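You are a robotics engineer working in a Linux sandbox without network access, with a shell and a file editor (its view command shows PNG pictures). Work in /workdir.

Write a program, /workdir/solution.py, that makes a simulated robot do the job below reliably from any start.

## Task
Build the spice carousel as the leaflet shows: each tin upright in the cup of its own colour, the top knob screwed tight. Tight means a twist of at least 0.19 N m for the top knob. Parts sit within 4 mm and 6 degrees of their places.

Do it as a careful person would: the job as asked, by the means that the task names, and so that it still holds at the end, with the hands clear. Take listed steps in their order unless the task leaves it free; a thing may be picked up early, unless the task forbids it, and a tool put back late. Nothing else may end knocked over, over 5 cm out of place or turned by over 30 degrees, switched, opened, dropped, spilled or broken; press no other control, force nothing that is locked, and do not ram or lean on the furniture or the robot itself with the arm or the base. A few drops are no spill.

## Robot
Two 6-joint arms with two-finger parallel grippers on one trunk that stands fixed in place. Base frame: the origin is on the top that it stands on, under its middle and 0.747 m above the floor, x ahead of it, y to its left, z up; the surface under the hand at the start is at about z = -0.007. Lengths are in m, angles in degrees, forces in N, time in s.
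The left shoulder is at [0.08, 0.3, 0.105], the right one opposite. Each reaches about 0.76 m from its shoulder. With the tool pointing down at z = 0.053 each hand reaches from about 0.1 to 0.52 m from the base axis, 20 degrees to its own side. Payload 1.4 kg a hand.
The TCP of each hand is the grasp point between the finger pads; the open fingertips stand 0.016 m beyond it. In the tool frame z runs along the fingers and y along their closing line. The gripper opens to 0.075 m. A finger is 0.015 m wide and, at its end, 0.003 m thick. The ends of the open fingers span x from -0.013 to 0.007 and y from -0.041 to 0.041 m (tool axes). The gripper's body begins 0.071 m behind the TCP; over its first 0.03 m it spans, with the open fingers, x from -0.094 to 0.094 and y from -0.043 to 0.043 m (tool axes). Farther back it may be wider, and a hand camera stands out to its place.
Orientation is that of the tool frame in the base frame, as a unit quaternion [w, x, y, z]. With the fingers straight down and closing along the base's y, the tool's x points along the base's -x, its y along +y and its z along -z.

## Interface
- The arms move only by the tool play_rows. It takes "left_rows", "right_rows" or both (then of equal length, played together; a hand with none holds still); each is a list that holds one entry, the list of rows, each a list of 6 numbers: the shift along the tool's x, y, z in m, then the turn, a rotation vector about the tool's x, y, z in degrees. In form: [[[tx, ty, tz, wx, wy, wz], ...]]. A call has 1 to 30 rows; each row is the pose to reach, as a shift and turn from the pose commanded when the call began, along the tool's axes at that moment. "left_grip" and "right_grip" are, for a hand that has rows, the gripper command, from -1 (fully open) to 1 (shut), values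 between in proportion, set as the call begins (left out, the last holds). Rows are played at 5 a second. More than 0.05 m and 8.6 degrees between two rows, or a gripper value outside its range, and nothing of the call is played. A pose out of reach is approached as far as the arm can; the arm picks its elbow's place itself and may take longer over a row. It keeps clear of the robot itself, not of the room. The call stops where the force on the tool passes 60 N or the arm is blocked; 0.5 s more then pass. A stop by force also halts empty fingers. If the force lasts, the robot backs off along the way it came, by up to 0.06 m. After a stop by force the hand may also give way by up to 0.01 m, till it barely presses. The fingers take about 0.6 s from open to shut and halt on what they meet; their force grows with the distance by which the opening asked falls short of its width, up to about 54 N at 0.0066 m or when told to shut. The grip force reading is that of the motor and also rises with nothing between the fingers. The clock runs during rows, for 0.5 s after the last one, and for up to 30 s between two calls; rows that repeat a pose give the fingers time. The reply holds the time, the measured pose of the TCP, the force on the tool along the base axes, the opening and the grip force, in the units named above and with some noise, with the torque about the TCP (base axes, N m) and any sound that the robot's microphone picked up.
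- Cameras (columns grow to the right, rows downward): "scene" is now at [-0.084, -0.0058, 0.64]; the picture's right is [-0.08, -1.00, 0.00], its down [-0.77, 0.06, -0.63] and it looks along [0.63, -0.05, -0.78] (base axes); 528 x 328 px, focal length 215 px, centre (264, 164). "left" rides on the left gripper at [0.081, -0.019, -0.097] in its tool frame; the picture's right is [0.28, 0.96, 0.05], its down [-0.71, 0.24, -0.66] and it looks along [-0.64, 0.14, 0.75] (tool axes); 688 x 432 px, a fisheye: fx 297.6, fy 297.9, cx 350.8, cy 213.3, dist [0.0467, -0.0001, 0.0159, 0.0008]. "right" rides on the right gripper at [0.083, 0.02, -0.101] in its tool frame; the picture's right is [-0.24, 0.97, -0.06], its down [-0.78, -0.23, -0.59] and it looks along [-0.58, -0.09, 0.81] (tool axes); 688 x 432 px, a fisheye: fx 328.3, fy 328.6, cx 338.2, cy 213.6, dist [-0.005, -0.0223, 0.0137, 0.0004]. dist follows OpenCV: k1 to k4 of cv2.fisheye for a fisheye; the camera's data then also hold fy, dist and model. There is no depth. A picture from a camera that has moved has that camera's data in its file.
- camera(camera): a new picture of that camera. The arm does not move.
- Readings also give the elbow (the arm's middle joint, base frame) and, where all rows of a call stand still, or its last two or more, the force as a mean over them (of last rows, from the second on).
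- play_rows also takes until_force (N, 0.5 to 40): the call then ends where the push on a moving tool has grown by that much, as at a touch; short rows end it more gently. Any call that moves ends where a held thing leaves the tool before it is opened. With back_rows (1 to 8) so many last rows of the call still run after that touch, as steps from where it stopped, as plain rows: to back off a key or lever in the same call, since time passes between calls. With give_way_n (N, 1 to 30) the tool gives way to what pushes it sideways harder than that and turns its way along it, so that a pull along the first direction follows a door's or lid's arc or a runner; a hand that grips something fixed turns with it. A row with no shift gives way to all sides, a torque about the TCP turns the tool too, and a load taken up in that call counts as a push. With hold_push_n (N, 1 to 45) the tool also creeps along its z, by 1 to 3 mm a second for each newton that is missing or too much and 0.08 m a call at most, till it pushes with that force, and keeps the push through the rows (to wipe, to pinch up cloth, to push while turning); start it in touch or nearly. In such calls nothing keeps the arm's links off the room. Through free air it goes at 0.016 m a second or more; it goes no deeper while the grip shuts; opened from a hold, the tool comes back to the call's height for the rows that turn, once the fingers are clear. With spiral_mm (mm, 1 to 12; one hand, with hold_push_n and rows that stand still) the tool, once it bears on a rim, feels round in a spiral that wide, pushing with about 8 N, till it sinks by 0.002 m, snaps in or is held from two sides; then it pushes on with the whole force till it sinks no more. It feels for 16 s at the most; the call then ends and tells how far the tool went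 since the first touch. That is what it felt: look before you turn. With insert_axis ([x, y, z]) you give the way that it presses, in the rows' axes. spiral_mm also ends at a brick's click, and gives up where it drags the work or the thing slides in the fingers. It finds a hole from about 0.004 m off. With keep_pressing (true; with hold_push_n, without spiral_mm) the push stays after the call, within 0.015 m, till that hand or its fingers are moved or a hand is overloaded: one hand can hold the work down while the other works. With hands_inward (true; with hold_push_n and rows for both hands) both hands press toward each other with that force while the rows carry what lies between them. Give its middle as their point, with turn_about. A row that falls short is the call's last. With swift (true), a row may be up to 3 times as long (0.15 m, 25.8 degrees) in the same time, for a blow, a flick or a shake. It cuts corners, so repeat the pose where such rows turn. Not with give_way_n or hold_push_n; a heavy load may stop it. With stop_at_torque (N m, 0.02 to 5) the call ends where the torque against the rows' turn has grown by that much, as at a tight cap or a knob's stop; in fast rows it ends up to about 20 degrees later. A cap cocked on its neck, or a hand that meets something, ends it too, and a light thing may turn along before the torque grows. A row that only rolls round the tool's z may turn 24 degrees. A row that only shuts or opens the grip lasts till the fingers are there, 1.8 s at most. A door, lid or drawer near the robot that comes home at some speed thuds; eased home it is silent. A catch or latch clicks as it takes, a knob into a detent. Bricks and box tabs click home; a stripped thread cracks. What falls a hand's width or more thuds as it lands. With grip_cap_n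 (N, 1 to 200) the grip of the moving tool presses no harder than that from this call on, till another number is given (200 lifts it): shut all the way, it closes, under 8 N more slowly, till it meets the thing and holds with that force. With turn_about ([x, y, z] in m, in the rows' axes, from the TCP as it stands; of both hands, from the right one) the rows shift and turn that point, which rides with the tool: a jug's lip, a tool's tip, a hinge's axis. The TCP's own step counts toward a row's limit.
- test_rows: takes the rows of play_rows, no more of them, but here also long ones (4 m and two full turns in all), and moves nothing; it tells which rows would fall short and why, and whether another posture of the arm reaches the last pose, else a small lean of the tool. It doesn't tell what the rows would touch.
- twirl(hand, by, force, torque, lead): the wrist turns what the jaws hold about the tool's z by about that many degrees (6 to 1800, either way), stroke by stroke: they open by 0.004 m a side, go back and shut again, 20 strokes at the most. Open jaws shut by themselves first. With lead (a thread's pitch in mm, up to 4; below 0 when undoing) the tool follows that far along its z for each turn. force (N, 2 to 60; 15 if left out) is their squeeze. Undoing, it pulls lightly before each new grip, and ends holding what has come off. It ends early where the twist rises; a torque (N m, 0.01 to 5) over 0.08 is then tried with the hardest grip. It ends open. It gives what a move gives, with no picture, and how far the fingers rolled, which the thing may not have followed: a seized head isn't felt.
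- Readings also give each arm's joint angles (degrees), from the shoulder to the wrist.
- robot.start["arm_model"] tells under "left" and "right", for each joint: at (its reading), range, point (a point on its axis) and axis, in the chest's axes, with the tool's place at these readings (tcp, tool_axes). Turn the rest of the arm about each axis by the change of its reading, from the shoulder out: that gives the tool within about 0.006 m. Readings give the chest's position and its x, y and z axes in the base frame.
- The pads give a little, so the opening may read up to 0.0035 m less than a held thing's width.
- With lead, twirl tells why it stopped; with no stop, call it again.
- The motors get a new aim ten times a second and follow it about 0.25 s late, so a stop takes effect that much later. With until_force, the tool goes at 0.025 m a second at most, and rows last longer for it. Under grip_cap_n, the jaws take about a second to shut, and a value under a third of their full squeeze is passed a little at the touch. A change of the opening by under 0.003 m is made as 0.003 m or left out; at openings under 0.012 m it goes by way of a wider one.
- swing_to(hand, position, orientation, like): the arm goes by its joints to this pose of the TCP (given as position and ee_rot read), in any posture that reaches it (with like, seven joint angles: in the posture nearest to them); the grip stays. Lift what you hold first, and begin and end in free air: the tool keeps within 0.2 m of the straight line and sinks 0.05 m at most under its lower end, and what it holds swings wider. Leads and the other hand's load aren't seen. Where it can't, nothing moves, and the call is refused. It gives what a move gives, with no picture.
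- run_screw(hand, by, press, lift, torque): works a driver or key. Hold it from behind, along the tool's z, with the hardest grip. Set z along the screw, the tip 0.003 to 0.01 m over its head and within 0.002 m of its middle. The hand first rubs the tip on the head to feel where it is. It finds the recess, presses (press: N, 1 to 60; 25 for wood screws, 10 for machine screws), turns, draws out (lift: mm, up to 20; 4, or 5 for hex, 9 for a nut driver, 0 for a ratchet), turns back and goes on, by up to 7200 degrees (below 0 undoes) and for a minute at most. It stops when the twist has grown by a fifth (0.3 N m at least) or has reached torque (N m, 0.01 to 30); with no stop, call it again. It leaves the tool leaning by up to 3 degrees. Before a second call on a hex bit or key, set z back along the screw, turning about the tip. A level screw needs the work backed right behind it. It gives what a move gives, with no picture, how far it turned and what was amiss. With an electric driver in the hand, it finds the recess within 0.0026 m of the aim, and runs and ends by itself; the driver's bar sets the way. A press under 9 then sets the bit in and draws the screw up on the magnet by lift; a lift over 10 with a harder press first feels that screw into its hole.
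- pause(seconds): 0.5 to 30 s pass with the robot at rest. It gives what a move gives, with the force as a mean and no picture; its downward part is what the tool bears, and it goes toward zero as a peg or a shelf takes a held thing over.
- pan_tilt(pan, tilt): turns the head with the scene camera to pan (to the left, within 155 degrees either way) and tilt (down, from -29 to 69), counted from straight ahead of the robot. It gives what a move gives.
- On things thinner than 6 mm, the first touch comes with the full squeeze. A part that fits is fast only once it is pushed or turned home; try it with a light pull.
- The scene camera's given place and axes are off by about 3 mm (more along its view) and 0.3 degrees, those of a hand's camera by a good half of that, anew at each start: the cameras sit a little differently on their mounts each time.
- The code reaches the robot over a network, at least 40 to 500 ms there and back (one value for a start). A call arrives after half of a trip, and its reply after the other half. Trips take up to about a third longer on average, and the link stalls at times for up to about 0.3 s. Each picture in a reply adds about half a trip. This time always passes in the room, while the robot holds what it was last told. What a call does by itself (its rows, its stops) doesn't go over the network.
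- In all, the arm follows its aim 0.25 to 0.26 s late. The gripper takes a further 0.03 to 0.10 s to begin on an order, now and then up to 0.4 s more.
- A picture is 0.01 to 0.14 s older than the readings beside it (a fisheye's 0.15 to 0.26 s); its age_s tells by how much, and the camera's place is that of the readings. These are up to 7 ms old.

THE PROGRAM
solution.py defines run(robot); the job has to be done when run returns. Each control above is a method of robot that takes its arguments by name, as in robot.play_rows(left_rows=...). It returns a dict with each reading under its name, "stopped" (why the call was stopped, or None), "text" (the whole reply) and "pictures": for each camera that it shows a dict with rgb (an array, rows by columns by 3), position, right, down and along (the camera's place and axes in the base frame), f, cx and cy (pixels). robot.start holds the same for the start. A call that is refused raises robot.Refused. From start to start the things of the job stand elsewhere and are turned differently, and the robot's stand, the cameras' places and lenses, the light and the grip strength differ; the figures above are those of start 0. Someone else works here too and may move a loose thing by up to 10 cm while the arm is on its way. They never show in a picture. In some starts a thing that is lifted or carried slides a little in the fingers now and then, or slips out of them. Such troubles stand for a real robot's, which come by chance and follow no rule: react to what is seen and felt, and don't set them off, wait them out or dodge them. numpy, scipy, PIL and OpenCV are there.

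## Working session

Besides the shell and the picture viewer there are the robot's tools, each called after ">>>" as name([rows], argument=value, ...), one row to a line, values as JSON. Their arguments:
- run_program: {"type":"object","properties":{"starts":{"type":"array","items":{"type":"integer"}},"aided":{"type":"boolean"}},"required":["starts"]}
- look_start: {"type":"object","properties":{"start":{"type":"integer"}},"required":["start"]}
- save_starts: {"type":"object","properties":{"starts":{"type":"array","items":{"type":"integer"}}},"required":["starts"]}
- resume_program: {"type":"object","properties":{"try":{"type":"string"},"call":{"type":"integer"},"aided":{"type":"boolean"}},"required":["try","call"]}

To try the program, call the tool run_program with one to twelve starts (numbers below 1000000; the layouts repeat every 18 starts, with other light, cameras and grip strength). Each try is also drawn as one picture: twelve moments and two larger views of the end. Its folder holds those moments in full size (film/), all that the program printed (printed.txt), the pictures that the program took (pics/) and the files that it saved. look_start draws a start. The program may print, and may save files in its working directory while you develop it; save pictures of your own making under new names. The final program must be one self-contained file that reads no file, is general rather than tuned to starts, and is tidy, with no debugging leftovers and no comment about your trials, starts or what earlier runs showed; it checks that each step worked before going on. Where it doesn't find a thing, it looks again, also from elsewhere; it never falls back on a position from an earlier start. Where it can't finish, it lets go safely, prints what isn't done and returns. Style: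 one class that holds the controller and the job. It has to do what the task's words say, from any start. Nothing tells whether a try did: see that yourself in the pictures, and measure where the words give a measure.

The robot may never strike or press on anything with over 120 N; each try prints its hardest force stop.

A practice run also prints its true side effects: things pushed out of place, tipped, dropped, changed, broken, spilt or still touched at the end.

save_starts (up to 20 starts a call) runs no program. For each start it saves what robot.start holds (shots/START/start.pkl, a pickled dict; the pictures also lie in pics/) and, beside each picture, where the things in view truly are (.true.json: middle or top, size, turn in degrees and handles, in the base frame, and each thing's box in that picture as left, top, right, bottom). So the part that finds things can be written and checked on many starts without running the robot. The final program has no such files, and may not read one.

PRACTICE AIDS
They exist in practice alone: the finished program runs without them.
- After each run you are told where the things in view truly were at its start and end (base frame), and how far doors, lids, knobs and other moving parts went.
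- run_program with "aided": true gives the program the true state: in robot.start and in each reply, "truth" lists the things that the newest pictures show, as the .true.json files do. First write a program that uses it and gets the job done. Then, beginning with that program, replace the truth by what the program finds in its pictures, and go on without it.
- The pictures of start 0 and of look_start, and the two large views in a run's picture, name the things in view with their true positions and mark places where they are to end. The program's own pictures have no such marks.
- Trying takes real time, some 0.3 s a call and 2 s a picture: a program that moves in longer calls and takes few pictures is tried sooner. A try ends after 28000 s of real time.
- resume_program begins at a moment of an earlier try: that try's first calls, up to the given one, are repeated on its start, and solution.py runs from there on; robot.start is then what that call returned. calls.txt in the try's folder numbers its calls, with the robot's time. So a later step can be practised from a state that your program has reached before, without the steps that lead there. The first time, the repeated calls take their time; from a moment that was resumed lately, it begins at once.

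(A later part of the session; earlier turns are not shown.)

```bash
cd /workdir; cat src/g_hand.py
```

```text
    # ------------------------------------------------------------ taking and placing

    def width_of(self, part):
        return self.size * (SHAPES[part.kind].height if part.by_ends else GRIPS[part.kind][1] * MM)

    def grip_point(self, part):
        height = SHAPES[part.kind].height / 2 if part.by_ends else GRIPS[part.kind][0] * MM / self.size
        return self.place_of(part, height)

    def seat_of(self, part):
        """What carries a part in the carousel, where its foot belongs, and how far over that it enters."""
        if part.kind == "tin":
            holder = next(self.parts[name] for name in CUPS if part.name in CUPS[name][0])
            place, depth = cup_places(holder.name)[part.name] * MM, CUP_HEIGHT * MM
        else:
            height = STACK[part.name] * MM
            holder, place, depth = self.base, (0, 0, height), SHAPES["base"].height - height
        return SimpleNamespace(holder=holder, point=(self.scaled(holder) @ [*place, 1])[:3], depth=depth * self.size)

    def seat_aim(self, arm, part, grip):
        seat = self.seat_of(part)
        heights = np.linspace(max(seat.depth - 0.05, 0), max(seat.depth + 0.025, 0.04), 3)
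        return self.best_aim(arm, part, [grip], seat.point, heights)

    def plan_pick(self, part, arms, pitches, point=None, onward=False, solids=None):
        """The best hand and aim to take a part, or None. With onward, the grip must also suit its seat."""
        best, best_worth = None, 0
        height = GRIPS[part.kind][0] * MM
        point = self.grip_point(part) - [0, 0, height] if point is None else point
        for arm in arms:
            for rank, pitch in enumerate(pitches):
                grip = np.array([0, 0, height, 0, pitch * DEG, 0])
                aim, ease = self.best_aim(arm, part, [grip], point, (0, 0.03, self.HOVER), solids)
                if onward and ease > self.enough:
                    ease = min(ease, self.seat_aim(arm, part, grip)[1])
                worth = ease - 0.03 * rank - 0.05 * arm.parked + self.whim()
                if ease > self.enough and worth > best_worth:
                    best, best_worth = (arm, aim), worth
        return best

    def spot(self, view, part, deviations, about=np.eye(4)):
        """Tells whether a picture shows a part where it should be, give or take these deviations."""
        return self.seen(view, part) or self.refit(view, part, deviations, about)

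    def spot_seat(self, view, part):
        """Follows a part's seat if the base has slid or the turntable has spun. Tells whether it is still there."""
        holder = self.seat_of(part).holder
        missing = holder in view.missing
        if holder.name not in view.match or self.spot(view, holder, spread(5 * (holder is self.base), 0, 0, 12)):
            return True
        return self.refit(view, self.base, spread(10, 0, 0, 8)) or not missing

    def spot_seated(self, view, part):
        """Tells whether a picture shows a part anywhere on the post, or in or on its cup."""
        self.spot_seat(view, part)
        return self.spot(view, part, spread(5, 8, 7, 0) if part.kind == "tin" else spread(1, 8, 2, 8)) or (
            part.kind != "tin" and self.refit(view, part, spread(0, 60, 1, 8)))

    def leave_in_seat(self, part):
        """Notes that a part is no longer held, and has sunk into its seat or stuck on the way."""
        seat, pose = self.seat_of(part), self.frame_of(part)
        aside, high = norm(pose[:2, 3] - seat.point[:2]) / MM, abs(pose[2, 3] - seat.point[2]) / MM
        self.attach(part, seat.holder, shift(seat.point) @ turn(2, np.arctan2(pose[1, 0], pose[0, 0])),
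                    spread(2 if part.kind == "tin" else 0.5, 2 + high, 2, 4))
        self.doubt(self.base, spread(0.5 + 0.7 * aside, 0, 0, 0))
        self.doubt(seat.holder, spread(0, 0, 0, aside))

    def check_hold(self, arm):
        for part in self.load_of(arm):
            if arm.opening < self.width_of(part) - 0.011:
                if part is self.due() and norm(self.place_of(part)[:2] - self.seat_of(part).point[:2]) < 0.012:
                    self.leave_in_seat(part)
                else:
                    self.forget(part)
                self.set_jaws(arm, self.width_of(part) + 0.01)
                raise RuntimeError("the %s is not in the hand" % part.name)

    def grip_aim(self, part, aim):
        """The aim, turned like this one, that has a part between the pads."""
        yaw = aim[3] + self.lying(part) * wrap(4 * (self.heading(part) - aim[3])) / 4
        return np.r_[self.grip_point(part), yaw, aim[4:]]

    def grasp(self, arm, part, aim):
        """Comes down the last bit on a part and takes hold of it."""
        self.creep(arm, self.grip_aim(part, aim), (0.014, 0), 1.2 * MM)
        if norm(self.lag(arm)) > 6 * MM:
            raise RuntimeError("the hand can't get to the %s" % part.name)
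        pose = self.frame_of(part)
        self.set_jaws(arm, 0, GRIPS[part.kind][2])
        self.attach(part, arm, pose, spread(1, 0, 0.5 + min(norm(pose[:2, 2]) / DEG, 6), 1))
        self.doubt(part, 1.5 * self.SLIP, inv(part.pose) @ PAD)
        part.tries = 0
        self.check_hold(arm)

    def pick(self, arm, part, aim):
        self.set_jaws(arm, self.width_of(part) + self.SLACK)
        self.travel(arm, raised(aim, self.HOVER))
        for far in (True, False):
            view = self.look(arm)
            plain = part.name in view.match if far else part in view.missing
            if plain and not self.spot(view, part, spread(8, 0, 0, 4)):
                self.forget(part)
                raise RuntimeError("the %s is not where it was" % part.name)
            if far:
                self.creep(arm, self.grip_aim(part, aim), [0.035], 5 * MM)
        self.grasp(arm, part, aim)
        if not self.on_post(part):
            self.slide(arm, raised(arm.aim, self.HOVER), 0.4)

    def watch(self, arm, part):
        """Measures how a part now lies in the hand, and all else in sight."""
        self.check_hold(arm)
        self.doubt(part, self.SLIP, inv(part.pose) @ PAD)
        view = self.look(arm)
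        if not self.spot(view, part, 5 * self.SLIP, inv(part.pose) @ PAD):
            raise RuntimeError("the %s can't be seen in the hand" % part.name)
        return view

    @staticmethod
    def aim_for(arm, part, point):
        """The aim, at the present yaw, that sets the held part upright on a point."""
        return holding(aim_of(inv(part.pose)), point, arm.aim[3])

    def height_over_seat(self, part):
        return self.place_of(part)[2] - self.seat_of(part).point[2]

    def enter(self, arm, part):
        """Starts the held part into its cup or onto the post. Where it stops short, feels round about."""
        offsets = np.vstack([np.zeros(3), ring(6)[[0, 3, 1, 4, 2, 5]], 2 * ring(10)[[0, 5, 1, 6, 9, 4, 2, 7, 8, 3]]])
        spiral = np.tile(ring(12), (4, 1)) * np.interp(range(48), (0, 44, 47), (1, 3.5, 0))[:, None] * MM
        depths = []
        for attempt, offset in enumerate(offsets * 2 * MM):
            if not self.spot_seat(self.watch(arm, part), part):
                raise RuntimeError("the seat of the %s is not where it was" % part.name)
            seat = self.seat_of(part)
            mouth = seat.point + [0, 0, seat.depth] + turn(2, arm.aim[3])[:3, :3] @ offset
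            self.creep(arm, self.aim_for(arm, part, mouth), (0.016, 0.009, 0.004)[min(attempt, 1):], 0.6 * MM)
            self.slide(arm, raised(arm.aim, -0.013), 0.12)
            if part.name == "knob" or self.height_over_seat(part) > seat.depth - 4.5 * MM:
                depths.append(seat.depth - self.height_over_seat(part))
                self.follow(arm, arm.aim + np.pad(spiral, ((0, 0), (0, 3))), 0.08)
            depths.append(seat.depth - self.height_over_seat(part))
            if depths[-1] > (min(2.5 * MM, min(depths) + 2.2 * MM) if part.name == "knob" else 4.5 * MM):
                return
            self.slide(arm, raised(arm.aim, 0.026), 0.3)
        raise RuntimeError("the %s does not go in" % part.name)

    def wiggle(self, arm, part, sink, sway):
        """Twists the held part to and fro about its axis, while it sinks and sways from side to side."""
        phase = np.linspace(0, 2 * np.pi, 49)
        axis = self.place_of(part)
        points = axis + np.outer(np.sin(phase), sway) - np.outer(np.minimum(phase / 4, 1), [0, 0, sink])
        aims = holding(arm.aim - np.r_[axis, 0, 0, 0], points, arm.aim[3] + 18 * DEG * np.sin(2 * phase))
        gaps, _ = self.room(arm, aims, arm.opening, self.obstacles(part))
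        aims = aims[gaps >= min(gaps[-1] - 0.002, 0.003)]
        gaps = self.own_room(arm, self.commands_for(arm, aims, arm.push), arm.opening)
        self.follow(arm, aims[gaps >= min(np.percentile(gaps, 60), 0.002)])

    def press_on(self, arm, part, left, gain, stalls):
        """One step of lowering: gives way to the side, and sinks plainly or, under a push, with a wiggle."""
        side = np.array(self.reply[arm.name + "_ft_force"][:2])
        arm.aim = arm.aim + np.r_[side / (norm(side) + 0.1) * np.clip(norm(side) - 3, 0, 1.5) * MM, 0, 0, 0, 0]
        stand = arm.aim, arm.trim, arm.push
        try:
            if arm.push:
                sink = np.clip(min(gain, left), 0, 0.012) + 3 * MM - self.lag(arm)[2]
                self.wiggle(arm, part, sink, ring(8)[3 * stalls % 8] * np.clip(stalls - 2, 0, 2) * 3.5 * MM)
            else:
                self.slide(arm, raised(arm.aim, -min(left + 2 * MM, 0.009, 0.012 - self.lag(arm)[2])), 0.25)
        except RuntimeError:
            self.check_hold(arm)
            arm.aim, arm.trim, arm.push = stand

    def lower(self, arm, part, height):
        """Lowers the held part to this height over its seat. Where it catches or sits tight, twists and pushes."""
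        stalls = gain = 0
        left = self.height_over_seat(part) - height
        for _ in range(70):
            pressing_home = arm.push and not height and gain > MM
            if stalls > 8 or left < (-3 if pressing_home else 2.5) * MM:
                break
            self.press_on(arm, part, left, gain, stalls)
            gain = left - (self.height_over_seat(part) + self.FLEX * arm.push - height)
            stalls = stalls + 1 if gain < MM else 0
            if gain < min(0.007 if arm.push else 0.005, left - 2.5 * MM):
                arm.push = min(arm.push + 3, 6 if part.kind == "tin" else 21)
            elif gain > 0.014:
                arm.push = max(arm.push - 3, 0)
            left -= gain
        if arm.push:
            arm.push, rebound = 0, self.FLEX * arm.push
            self.slide(arm, raised(arm.aim, self.lag(arm)[2] + rebound - 2 * MM))
        return stalls <= 8

    def lean_back(self, arm, part):
        """Leans the hand round a part on the post so that it can pass the post's top. Gives how low it can go."""
        heights = np.r_[np.arange(self.height_over_seat(part), 0.005, -0.004), 0]
        aims = np.vstack([arm.aim] + [np.r_[arm.aim[:3], arm.aim[3] + yaw * DEG, pitch * DEG, arm.aim[5]]
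                                      for yaw in range(-90, 91, 10) for pitch in (50, 53, 55, 56, 58)])
        gaps, leeway = self.room(arm, raised(aims, heights[:, None] - heights[0]).reshape(-1, 6),
                                 self.width_of(part) + self.SLACK, self.obstacles(part))
        gaps = np.minimum.accumulate(np.minimum(gaps, 0.06 * leeway).reshape(len(heights), -1))
        free = (gaps > 0.003).sum(0)
        twisted = raised(aims, heights[::6, None, None] - heights[0]) + np.outer([-18, 18], np.eye(6)[3])[:, None] * DEG
        spare = self.own_room(arm, self.commands_for(arm, twisted.reshape(-1, 6), 12), arm.opening)
        spare = np.clip(spare, -0.03, 0.005).reshape(-1, len(aims)).mean(0)
        best = np.argmax(free + 200 * (np.clip(gaps[-1], 0.003, 0.007) + spare) - 3 * norm(aims - arm.aim, axis=1))
        if best:
            pose, before = self.frame_of(part), self.tool(arm) @ PAD
            self.set_jaws(arm, 0, 12)
            self.slide(arm, aims[best] + [0, 0, 0, 0, 2 * DEG, 0], 0.5)
            self.slide(arm, aims[best], 0.5)
            self.set_jaws(arm, 0, GRIPS[part.kind][2])
            pose = shift([0, 0, (self.tool(arm) @ PAD - before)[2, 3]]) @ pose @ turn(2, aims[best, 3] - aims[0, 3])
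            self.attach(part, arm, pose, spread(1, 1, 1, 2))
        return heights[min(free[best], len(heights) - 1)]

    def let_go(self, arm, part):
        """Opens the hand, draws back a little and looks."""
        self.set_jaws(arm, self.width_of(part) + 0.01)
        self.slide(arm, raised(arm.aim, 0.032), 0.3)
        return self.look(arm)

    def on_post(self, part):
        """Whether a part is so far down the post, or the knob on its thread, that it may not come off freely."""
        seat = self.seat_of(part)
        offset = self.place_of(part) - seat.point - [0, 0, seat.depth]
        depth = (2.5 if part.name == "knob" else 16) * MM
        return part.name in STACK and norm(offset[:2]) < 0.012 and offset[2] < -depth

    def sits_right(self, part):
        pose = self.frame_of(part)
        return norm(pose[:3, 3] - self.seat_of(part).point) < 3.3 * MM and norm(pose[:2, 2]) < 5 * DEG

    def bring_home(self, arm, part):
        """Takes the held part down into its seat, lets go and sees whether it sits right."""
        if part.name == "knob":
            return self.screw(arm, part)
        seat = self.seat_of(part)
        height = max(seat.depth - 0.05, 0)
        if not self.lower(arm, part, height) and not self.on_post(part):
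            self.wiggle(arm, part, -0.018, np.zeros(3))
            self.slide(arm, raised(arm.aim, 0.025), 0.3)
            raise RuntimeError("the %s catches on its way down" % part.name)
        upper = arm.aim
        for again in range(3):
            if again:
                self.grasp(arm, part, arm.aim)
            self.lower(arm, part, self.lean_back(arm, part) if height and not again else 0)
            self.leave_in_seat(part)
            seen = self.spot_seated(self.let_go(arm, part), part)
            part.done = seen and self.sits_right(part)
            if part.done or not seen or part.kind == "tin":
                break
        if arm.aim[2] < upper[2]:
            self.slide(arm, raised(arm.aim, upper[2] - arm.aim[2]), 0.6)
        self.slide(arm, raised(upper, max(seat.point[2] + seat.depth + 0.032, arm.aim[2] + 0.008) - upper[2]), 0.6)

    def insert(self, arm, part, aim):
        self.travel(arm, raised(aim, self.seat_of(part).depth + 0.025))
        self.enter(arm, part)
        self.bring_home(arm, part)

    def choose_spot(self, arm, part, grips):
        """A free spot and aim that suit these grips; at best one from which the part can go on to its seat."""
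        tried, choice = [], None
        for spot in self.free_spots(part):
            if len(tried) < 110 and norm(spot - arm.shoulder[:3, 3]) < 0.62 and all(
                    norm(spot - other) > 0.035 for other in tried):
                tried.append(spot)
                aim, ease = self.best_aim(arm, part, grips, spot, (0, 0.03, self.HOVER))
                if ease > self.enough:
                    if self.plan_pick(part, self.arms_for(part), GRIPS[part.kind][3], spot, onward=self.due() is part):
                        return spot, aim
                    choice = choice or (spot, aim)
        return choice

    def lay_down(self, arm, part, pitches):
        """Lays the held part on its side with the first of these pitches, where the next one can take it again."""
        height = SHAPES[part.kind].radius * self.size
        choice = self.choose_spot(arm, part, [np.array([0, 0, height, 0, pitch, 0]) for pitch in pitches])
        if choice is None or abs(pitches[0]) > 56 * DEG or part.kind not in TALL:
            raise RuntimeError("there is no place to set the %s down" % part.name)
        self.travel(arm, raised(choice[1], self.HOVER))
        self.creep(arm, choice[1], (0.03, 0.006), 3 * MM)
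        self.slide(arm, raised(arm.aim, -0.009), 0.15)
        self.forget(part)
        self.let_go(arm, part)
        self.slide(arm, raised(arm.aim, 0.04))
        self.find(self.look(arm))

    def set_down(self, arm, part):
        """Stands the held part on a free spot, or lays it there if the grip does not allow that."""
        if part.by_ends:
            return self.lay_down(arm, part, [10 * DEG])
        grip = aim_of(inv(part.pose))
        choice = self.choose_spot(arm, part, [grip])
        if choice is None:
            way = np.sign(grip[4])
            return self.lay_down(arm, part, [grip[4] - way * 90 * DEG, (3 - 45 * way) * DEG])
        spot, aim = choice
        self.travel(arm, raised(aim, self.HOVER))
        self.watch(arm, part)
        self.creep(arm, self.aim_for(arm, part, spot), (0.03, 0.006), 3 * MM)
        self.slide(arm, raised(arm.aim, -0.009), 0.15)
        self.attach(part, None, shift(spot) @ turn(2, np.arctan2(*self.frame_of(part)[1::-1, 0])), spread(2, 0, 0, 3))
        if not self.spot(self.let_go(arm, part), part, spread(6, 0, 0, 8)):
            self.forget(part)
        self.slide(arm, raised(arm.aim, 0.04))

    # ------------------------------------------------------------ the knob

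    def strokes(self, arm, pitch):
        """The least and the greatest yaw between which a hand can turn the knob."""
        knob = self.parts["knob"]
        point = self.seat_of(knob).point
        yaws = np.arctan2(*(point - arm.shoulder[:3, 3])[1::-1]) + np.arange(-65, 66, 5) * DEG
        aims = holding(np.array([0, 0, GRIPS["knob"][0] * MM, 0, pitch, 0]), point, yaws)
        runs, _ = ndimage.label(self.ease(arm, aims, (0, 0.018), self.width_of(knob) + self.SLACK,
                                          self.obstacles(knob)) > self.enough)
        if not runs.any():
            return 0, 0
        return yaws[runs == np.bincount(runs)[1:].argmax() + 1][[0, -1]]

    def twist(self, arm, step):
        """Turns a hand clockwise by a small step (degrees). Gives the twist that is then read."""
        self.slide(arm, arm.aim - [0, 0, 0, step * DEG, 0, 0])
        return self.reply[arm.name + "_torque"][2]

    @property
    def tight(self):
        """Whether the knob has borne twice the twist asked for, or that twist in many of the noisy readings."""
        return max(self.twists) > 2 * self.TIGHT or sum(twist > self.TIGHT for twist in self.twists) > 20

    def tighten(self, arm, knob, last):
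        """Turns on by small steps until the knob is tight, runs free or the stroke ends. Tells if it ran free.

        Steps with open jaws first show the joints' own friction. A push keeps the base from turning along.
        """
        self.set_jaws(arm, self.width_of(knob) + 0.008)
        friction = np.mean([self.twist(arm, 1) for _ in range(8)][2:])
        self.set_jaws(arm, 0)
        steps, arm.push = 0, 6
        try:
            while wrap(arm.aim[3] - last) > 0 and not self.tight:
                self.twists.append(self.twist(arm, 0.6 if self.twists[-1] > 0.15 else 1.2) - friction)
                steps += 1
                if steps > 25 and np.mean(self.twists[-8:]) < 0.001 * steps:
                    return True
        finally:
            arm.push = 0
            self.slide(arm, arm.aim)
        return False

    def screw(self, arm, knob):
        """Screws the held knob down stroke by stroke, and tightens it."""
        pitch = np.clip(arm.aim[4], 32 * DEG, 46 * DEG)
        last, first = self.strokes(arm, pitch)
        free, self.twists = True, [0]
        for _ in range(60):
            end = np.r_[arm.aim[:2], arm.aim[2] - 0.002, last, arm.aim[4:]]
            free = free and self.slide(arm, end, 1, stop_at_torque=0.12)
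            if not free and wrap(arm.aim[3] - last) > min(25 * DEG, (first - last) / 2):
                free = self.tighten(arm, knob, last)
            self.set_jaws(arm, self.width_of(knob) + 0.011)
            if knob.holder is arm:
                self.attach(knob, self.base, shift(self.seat_of(knob).point + [0, 0, self.height_over_seat(knob)]),
                            spread(0.4, 2, 0.5, 0))
            if not self.tight:
                self.slide(arm, np.r_[self.place_of(knob, GRIPS["knob"][0] * MM), first, pitch, 0], 1)
            self.doubt(knob, spread(0, 0.7, 0, 0))
            self.doubt(self.base, spread(0.3, 0, 0, 0.5))
            view = self.look(arm)
            if view.match.get(knob.name, 0) < self.MATCH / 2 and not self.refit(view, knob, spread(3, 4, 5, 0)):
                raise RuntimeError("the knob can't be seen on the post")
            if self.tight:
                return self.slide(arm, raised(np.r_[arm.aim[:3], (first + last) / 2, 46 * DEG, 0], 0.035))
            self.creep(arm, np.r_[self.place_of(knob, GRIPS["knob"][0] * MM), first, pitch, 0], [0], 1.2 * MM)
            self.set_jaws(arm, 0, 18)
        raise RuntimeError("the knob does not get tight")
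```

```bash
cd /workdir; cat src/h_job.py; cat src/x_debug.py
```

```text
    # ------------------------------------------------------------ the job

    def all_found(self):
        return len(self.known()) == len(self.parts)

    def inspect(self, arm, point, distance, side):
        """Looks at a point with a hand's camera from this side (degrees). Gives the picture, or None."""
        aim = self.viewpoint(arm, point, distance, side)
        if aim is None:
            return None
        self.travel(arm, aim)
        view = self.look(arm)
        if arm.aligned:
            self.find(view)
        return view

    def look_round(self, point, distance, until):
        """Looks at a point from one side after another, with the nearer hand first, until that has served."""
        for arm in sorted(self.arms, key=lambda arm: norm(point - arm.shoulder[:3, 3])):
            for side in (-60, 60):
                if not until():
                    self.inspect(arm, point, distance, side)

    def confirm(self, part):
        """Believes in a part that was found only when it is seen there from another direction too."""
        self.look_round(self.place_of(part), 0.26, lambda: part.sure or part.pose is None)
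        if not part.sure and part.pose is not None:
            part.refuted.append(self.place_of(part))
            part.pose = None

    def survey(self):
        """Finds all parts with the head's camera, matches the hands' cameras to it, and searches with those."""
        for arm in self.arms:
            self.park(arm)
        for pan in (3, 38, -35):
            self.read(self.robot.pan_tilt(pan=pan, tilt=58))
            self.glance()
        self.read(self.robot.pan_tilt(pan=6, tilt=56))
        if len(self.known()) < 4:
            raise RuntimeError("the parts can't be found")
        for arm in self.arms[::-1]:
            if not arm.aligned:
                foot = arm.shoulder[:3, 3] * [1, 1, 0]
                way = np.mean([self.place_of(part) for part in self.known()], 0) - foot
                for bearing, side in ((0, 0), (-20, 25), (25, -25)):
                    self.inspect(arm, foot + turn(2, bearing * DEG)[:3, :3] @ way * 0.36 / norm(way), 0.33, side)
        for part in self.parts.values():
            for point in part.missed[:-3:-1]:
                self.look_round(point, 0.3, lambda: part.pose is not None)
        points = grid((0.05, 0.22, 0.45), np.arange(-0.54, 0.7, 0.2), [0])
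        hidden = grid(*self.MAP, [0])[self.votes.ravel() == 0]
        for point in sorted(points, key=lambda point: -(norm(hidden - point, axis=1) < 0.1).sum()):
            if not self.all_found():
                self.inspect(self.left if point[1] > 0 else self.right, point, 0.3, 200 * (self.whim() - self.whim()))
        for arm in self.arms:
            self.park(arm)
        if self.glance():
            self.name_tins(self.picture(self.head))

    def due(self):
        return next((self.parts[name] for name in ORDER if not self.parts[name].done), None)

    def arms_for(self, part):
        if part.name != "knob":
            return self.arms
        return [max(self.arms, key=lambda arm: np.ptp(self.strokes(arm, 38 * DEG)) + 0.01 * arm.side)]

    def in_the_way(self):
        """A part that stands so near the post that the large turntable would touch it or shut it in."""
        carousel = self.carousel()
        for part in self.known():
            if part.holder is None and part.name in ORDER[2:] and self.due().name == "large turntable":
                gap = norm(self.place_of(part)[:2] - carousel[:2]) - carousel[2] - SHAPES[part.kind].radius * self.size
                if gap < 0.009 or gap < 0.04 and not self.plan_pick(
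                        part, self.arms, GRIPS["tin"][3], solids=np.vstack([self.obstacles(part), carousel])):
                    return part
        return None

    def neighbours(self, part):
        """The loose parts that stand close to a part, the nearest first."""
        gaps = {other.name: norm(self.place_of(other)[:2] - self.grip_point(part)[:2]) - SHAPES[other.kind].radius
                for other in self.known() if other.holder is None and other is not part and other is not self.base}
        return [self.parts[name] for name in sorted(gaps, key=gaps.get) if gaps[name] < 0.065]

    def fetch(self, part):
        """Picks a part up, if it can with a grip that also suits its seat; else what hems it in."""
        part.by_ends = False
        plan = self.due() is part and self.upright(part) and self.plan_pick(
            part, self.arms_for(part), GRIPS[part.kind][3], onward=True)
        if plan and part.name in STACK and norm(plan[0].post_seen_at - self.place_of(self.base)) > 0.008:
            for side in (-50, 50):
                self.inspect(plan[0], self.place_of(self.base, 0.11), 0.25, side)
            plan[0].post_seen_at = self.place_of(self.base)
            return
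        if self.on_post(part):
            plan = plan or self.plan_pick(part, self.arms, (50, 54, 56))
        elif not self.upright(part):
            plan = self.plan_pick(part, self.arms, (48, -42, 52, -48, 42, -36))
        plan = plan or self.plan_pick(part, self.arms, self.PITCHES)
        if not plan and self.lying(part):
            part.by_ends = True
            plan = self.plan_pick(part, self.arms, self.PITCHES)
        if plan:
            return self.pick(plan[0], part, plan[1])
        for other in self.neighbours(part):
            other.by_ends = self.lying(other)
            plan = self.plan_pick(other, self.arms, self.PITCHES)
            if plan:
                return self.pick(plan[0], other, plan[1])
        if part.holder is None and self.setbacks % 5 == 4:
            self.forget(part)
        raise RuntimeError("no hand can reach the %s" % part.name)

    def review(self, part):
        """Looks from all sides at a part that was let go on the carousel, and takes it anew unless it sits right."""
        self.doubt(part, spread(part.kind == "tin", 2, 2, 2))
        sightings = 0
        for arm in sorted(self.arms, key=lambda arm: arm.parked):
            for side in (-40, 40, 0):
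                if sightings < 2:
                    view = self.inspect(arm, self.place_of(part), 0.22, side)
                    sightings += bool(view and self.spot_seated(view, part))
        part.done = sightings > 0 and self.sits_right(part) and (self.tight or part.name != "knob")
        if not sightings or self.height_over_seat(part) < -6 * MM:
            self.forget(part)
        elif not part.done:
            self.fetch(part)

    def deliver(self, arm, part):
        """Brings the held part to its seat, or sets it down if it is not due or the grip does not serve."""
        self.check_hold(arm)
        if self.on_post(part):
            return self.bring_home(arm, part)
        if part.by_ends:
            return self.set_down(arm, part)
        grip = aim_of(inv(part.pose))
        part.tries += 1
        serves = part.tries < 4 and abs(grip[4] / DEG - np.array(GRIPS[part.kind][3])).min() < 12
        if serves and self.due() is part and arm in self.arms_for(part) and not self.in_the_way():
            aim, ease = self.seat_aim(arm, part, grip)
            if ease > 0.6 * self.enough:
                return self.insert(arm, part, aim)
        self.set_down(arm, part)

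    def step(self):
        """Does the next thing that is needed."""
        due = self.due()
        for arm in self.arms:
            for part in self.load_of(arm):
                return self.deliver(arm, part)
        aligned = self.left.aligned and self.right.aligned
        doubtful = [part for part in self.known() if not part.sure and part.holder is None]
        if due.holder:
            self.review(due)
        elif aligned and doubtful:
            self.confirm(max(doubtful, key=lambda part: self.place_of(part)[1]))
        elif aligned and self.all_found():
            self.fetch(self.in_the_way() or due)
        else:
            self.survey()
            if not self.all_found():
                if due.pose is None and due.tries:
                    self.attach(due, self.seat_of(due).holder, shift(self.seat_of(due).point), np.zeros(6))
                raise RuntimeError("not all parts can be found")

    def withdraw(self):
        """Sets down what is held and takes the hands out of the way."""
        for arm in self.arms:
            self.check_hold(arm)
            for part in self.load_of(arm):
                if self.on_post(part):
                    self.leave_in_seat(part)
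                    self.let_go(arm, part)
                else:
                    self.set_down(arm, part)
            self.park(arm)

    def attempt(self, action):
        try:
            action()
        except (RuntimeError, ValueError, self.robot.Refused) as trouble:
            self.setbacks += 1
            print("Trying again:", trouble)

    def rise(self):
        for arm in self.arms:
            self.take_over(arm)
            self.slide(arm, self.polar_aim(arm, 0, 0.4, 0.3, 0, 48), 1)

    def build(self):
        self.rise()
        for part in (self.parts[name] for name in ORDER):
            self.setbacks = 0
            for _ in range(40):
                if self.due() is part:
                    self.attempt(self.step)
        for _ in range(6):
            self.attempt(self.withdraw)
        left = [name for name in ORDER if not self.parts[name].done]
        if left:
            print("Not done:", ", ".join(left))
        else:
            print("The carousel is built. The knob was tightened with %.2f N m." % max(self.twists))


def run(robot):
    CarouselBuilder(robot).build()

import pickle,sys,time,traceback,os
np.set_printoptions(suppress=True,linewidth=250,precision=3)
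def short(n): return {'carousel base':'base','spacer column':'spacer','brass collar':'collar','top knob':'knob'}.get(n,n.replace(' tin',''))
class Rec:
    def __init__(s,r): s.r=r; s.start=r.start; s.Refused=r.Refused; s.log=[('start',{},s.strip(r.start))]; s.T={}; s.t=0
    def strip(s,r): return {**r,'pictures':{k:{a:b for a,b in v.items() if a!='rgb'} for k,v in r.get('pictures',{}).items()}}
    def __getattr__(s,n):
        def f(**k):
            r=getattr(s.r,n)(**k); s.log.append((n,k,s.strip(r))); s.t=r.get('time',s.t)
            if r.get('truth') is not None: s.T={short(t['name']):t for t in r['truth']}
            if r.get('heard'): print('!! HEARD',r['heard'])
            if r.get('stopped'): print('!! STOP',r['stopped'])
            return r
        return f
def mm(v,d=1): return '('+' '.join('%.*f'%(d,x*1000) for x in np.ravel(v))+')'
def fa(a): return mm(a[:3],0)+mm(a[3:]/DEG/1000,0)
def say(s,*a): print('%4d %4.0f'%(len(s.robot.log)-1,s.robot.t),*a,flush=True)
def terr(s,p):
    t=s.robot.T.get(p.name)
    if t is None or p.pose is None: return ''
    e=s.place_of(p,SHAPES[p.kind].height/2)-[0,0,s.state[1]]-t['centre']
    return 'E'+mm(e)+'t%s'%t['tilt']
def trel(s,p):
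    T=s.robot.T; h=s.seat_of(p).holder
    if p.name not in T or h.name not in T: return ''
    c=np.array(T[h.name]['centre'])
    if p.kind=='tin': c=c+turn(2,(T[h.name]['yaw']+(30 if h.name[0]=='l' else 45))*DEG)[:3,:3]@cup_places(h.name)[p.name]*MM*s.size
    return 'TRUE'+mm((T[p.name]['centre']-c)[:2])+'t%s'%T[p.name]['tilt']
def hook(name,pre=None,post=None):
    if not hasattr(CarouselBuilder,name): return
    f=getattr(CarouselBuilder,name)
    def g(s,*a,**k):
        try: pre and pre(s,*a,**k)
        except Exception as e: print('hook',name,repr(e))
        r=f(s,*a,**k)
        try: post and post(s,r,*a,**k)
        except Exception as e: print('hook',name,repr(e))
        return r
    setattr(CarouselBuilder,name,g)
def save(s):
    if SAVE: pickle.dump({k:v for k,v in s.__dict__.items() if k not in('robot','reply')},open('st%04d.pkl'%(len(s.robot.log)-1),'wb'))
    say(s,'STEP',s.due().name,'size %.3f'%s.size,'cpu %.0f'%time.process_time())
    if s.due().name==UNTIL or UNTIL=='survey' and len(s.robot.log)>10: raise KeyboardInterrupt
def inhand(s,p): return fa(aim_of(inv(p.pose@turn(2,aim_of(inv(p.pose))[3]))))
def m_(s,r,v,parts,together=False):
    if together: say(s,'  together',v.camera.name,parts[0].name,r,'%.2f'%v.match.get(parts[0].name,-1))
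    elif any(m<=s.MATCH for m in v.match.values()) and VERB: say(s,'  low',v.camera.name,{k:round(float(m),2) for k,m in v.match.items() if m<=s.MATCH},'of',len(v.match))
def pic(s,v,c): G['v']=v
G={}
hook('step',save); hook('measure',None,m_); hook('picture',None,pic)
hook('pick',lambda s,a,p,aim:say(s,' pick',a.name,p.name,fa(aim)),lambda s,r,a,p,aim:say(s,'  held w',mm(a.opening-s.width_of(p)),'lag',mm(s.lag(a))))
hook('insert',lambda s,a,p,aim:say(s,' insert',a.name,p.name,fa(aim)))
hook('set_down',lambda s,a,p,*x:say(s,' set_down',a.name,p.name))
hook('inspect',lambda s,a,p,*d:say(s,' inspect',a.name,mm(p,0)),lambda s,r,a,p,*d:say(s,'  base',terr(s,s.base),'size %.3f'%s.size))
hook('find',None,lambda s,r,v:say(s,'  find',v.camera.name,'unknown',[n for n,p in s.parts.items() if p.pose is None]) if G.get('u')!=len(s.known()) and not G.update(u=len(s.known())) else 0)
hook('confirm',lambda s,p:say(s,' confirm',p.name,terr(s,p)),lambda s,r,p:say(s,'  sure',p.sure))
hook('name_tins',lambda s,v:G.update(ix={n:p.index for n,p in s.parts.items()}),lambda s,r,v:[say(s,'  RENAMED',n,terr(s,p)) for n,p in s.parts.items() if p.index!=G['ix'][n]])
hook('review',lambda s,p:say(s,' review',p.name))
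hook('spot',None,lambda s,r,a,p,*d:(r and (p.done or p is s.base)) or say(s,'  spot',p.name[:6],'%.2f'%G['v'].match.get(p.name,-1),'#%d'%sum(l[0]=='camera' for l in s.robot.log),terr(s,p),inhand(s,p) if p.holder is a.camera else 'off'+mm(s.place_of(p)-s.seat_of(p).point)+'%.1f'%(norm(s.frame_of(p)[:2,2])/DEG) if p.holder else ''))
hook('creep',lambda s,*a:G.update(n=len(s.robot.log)),lambda s,r,a,*x:[say(s,'  creep',len(s.robot.log)-G['n'],'lag',mm(s.lag(a)),trel(s,p)) for p in s.load_of(a)])
def h_(s,r,p):
    if p.holder.name in('left','right') and G.get('h')!=len(s.robot.log):
        G['h']=len(s.robot.log); T=s.robot.T
        say(s,'   h',mm(r),'depth',mm(s.seat_of(p).depth-r),'lag',mm(s.lag(p.holder)),'F',s.reply[p.holder.name+'_ft_force'],*[mm(T[k]['centre'],0)+'t%d'%T[k]['tilt'] for k in(p.name,'base') if k in T])
hook('height_over_seat',None,h_)
hook('wiggle',lambda s,a,*x:say(s,'   wiggle',a.push))
hook('lean_back',None,lambda s,r,a,p:say(s,'  lean',fa(a.aim),mm(r)))
hook('lay_down',lambda s,a,p,g:say(s,' lay_down',a.name,p.name,np.array(g)/DEG))
hook('forget',lambda s,p:say(s,' forget',p.name,mm(s.place_of(p),0)))
hook('twist',None,lambda s,r,a,x:print(r,end=' '))
hook('glance',None,lambda s,r:r or say(s,'  glance: moved; unknown',[n for n,p in s.parts.items() if p.pose is None]))
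def run(robot):
  R=Rec(robot); o=sys.stdout; sys.stdout=open('out.txt','w'); t=time.time()
  try:
    if RESUME:
        s=CarouselBuilder.__new__(CarouselBuilder); s.__dict__.update(pickle.load(open(RESUME,'rb'))); s.robot=R; s.reply=R.start
        for a in s.arms: a.__dict__.setdefault('barred',[]); a.__dict__.setdefault('push',0); s.__dict__.setdefault('twists',[0])
        CarouselBuilder.rise=lambda s:None; [p.__dict__.setdefault('missed',[]) for p in s.parts.values()]
    else: s=CarouselBuilder(R)
    s.build()
  except KeyboardInterrupt: pass
  except BaseException: traceback.print_exc(file=sys.stdout)
  finally:
    print('END real %.0f sim %.0f cpu %.0f'%(time.time()-t,R.t,time.process_time())); pickle.dump(R.log,open('log.pkl','wb')); sys.stdout.close(); sys.stdout=o
def stop_on_trouble(*a,**k):
    __builtins__['print'](*a,**k) if isinstance(__builtins__,dict) else __builtins__.print(*a,**k)
    if a and a[0]=='Trying again:':
        G['tr']=G.get('tr',0)+1
        if G['tr']>=TROUBLES: raise KeyboardInterrupt
print=stop_on_trouble
```

```bash
cd /workdir; head -75 runs/042_start110/out.txt | cut -c1-200; ls runs/042_start110
```

```text
   4    7 STEP ball race size 1.000 cpu 1
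  10   26   find scene unknown []
  15   35  inspect right (303 -34 0)
  20   48   together right paprika True 0.68
  20   48   base E(6.0 1.9 0.7)t0 size 1.007
  20   48  inspect right (379 -133 0)
  24   54   base E(6.0 2.0 0.7)t0 size 1.007
  24   54  inspect right (168 43 0)
  28   60   base E(6.1 2.1 0.9)t0 size 1.005
  28   60  inspect left (302 33 0)
  35   85   together left paprika True 0.73
  35   85   base E(6.1 1.9 0.7)t0 size 1.006
  35   85  inspect left (196 -33 0)
  39   91   base E(6.1 1.8 1.0)t0 size 1.006
  39   91  inspect left (392 160 0)
  43   98   base E(5.9 1.6 1.0)t0 size 1.006
  47  108 STEP ball race size 1.006 cpu 9
  47  108  confirm large turntable E(7.0 -0.6 1.2)t0
  47  108  inspect left (310 606 0)
  51  116   base E(5.6 1.6 0.4)t0 size 1.006
  51  116   sure True
  51  116 STEP ball race size 1.006 cpu 9
  51  116  confirm ball race E(6.3 1.7 0.4)t0
  51  116  inspect left (145 360 0)
  51  116   base E(5.6 1.6 0.4)t0 size 1.006
  51  116  inspect left (145 360 0)
  51  116   base E(5.6 1.6 0.4)t0 size 1.006
  51  116  inspect right (145 360 0)
  58  143   base E(5.5 1.5 1.0)t0 size 1.005
  58  143   sure True
  58  143 STEP ball race size 1.005 cpu 10
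Trying again: no hand can reach the ball race
  58  143 STEP ball race size 1.005 cpu 10
Trying again: no hand can reach the ball race
  58  143 STEP ball race size 1.005 cpu 10
  58  143  pick left ball race (145 359 13)(-26 -38 0)
  67  173   spot ball r 0.87 #23 E(6.1 1.5 1.9)t0 
  73  183   held w (-2.3) lag (3.5 -0.4 -6.4)
  73  183 STEP ball race size 1.006 cpu 11
  73  183  set_down left ball race
  77  189   spot ball r 0.78 #26 E(5.7 1.7 3.9)t11 (0 0 12)(-0 -40 -2)
  79  193   creep 2 lag (-0.7 -1.1 -0.3) TRUE(-133.0 182.0)t2
  83  197   spot ball r 0.93 #27 E(5.4 1.9 2.4)t0 
  84  199 STEP ball race size 1.007 cpu 12
  84  199  inspect left (331 166 111)
Trying again: there is no free way for the left hand
  84  199 STEP ball race size 1.007 cpu 12
  84  199  inspect left (331 166 111)
Trying again: there is no free way for the left hand
  84  199 STEP ball race size 1.007 cpu 13
  84  199  inspect left (331 166 111)
Trying again: there is no free way for the left hand
  84  199 STEP ball race size 1.007 cpu 14
  84  199  inspect left (331 166 111)
Trying again: there is no free way for the left hand
  84  199 STEP ball race size 1.007 cpu 14
  84  199  inspect left (331 166 111)
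Trying again: there is no free way for the left hand
  84  199 STEP ball race size 1.007 cpu 15
  84  199  inspect left (331 166 111)
Trying again: there is no free way for the left hand
  84  199 STEP ball race size 1.007 cpu 15
  84  199  inspect left (331 166 111)
Trying again: there is no free way for the left hand
  84  199 STEP ball race size 1.007 cpu 16
  84  199  inspect left (331 166 111)
Trying again: there is no free way for the left hand
  84  199 STEP ball race size 1.007 cpu 16
  84  199  inspect left (331 166 111)
Trying again: there is no free way for the left hand
  84  199 STEP ball race size 1.007 cpu 17
  84  199  inspect left (331 166 111)
Trying again: there is no free way for the left hand
  84  199 STEP ball race size 1.007 cpu 18
  84  199  inspect left (331 166 111)
calls.txt
film
film.png
log.pkl
out.txt
pics
printed.txt
solution.py
st0004.pkl
st0047.pkl
st0051.pkl
st0058.pkl
st0073.pkl
st0084.pkl
```

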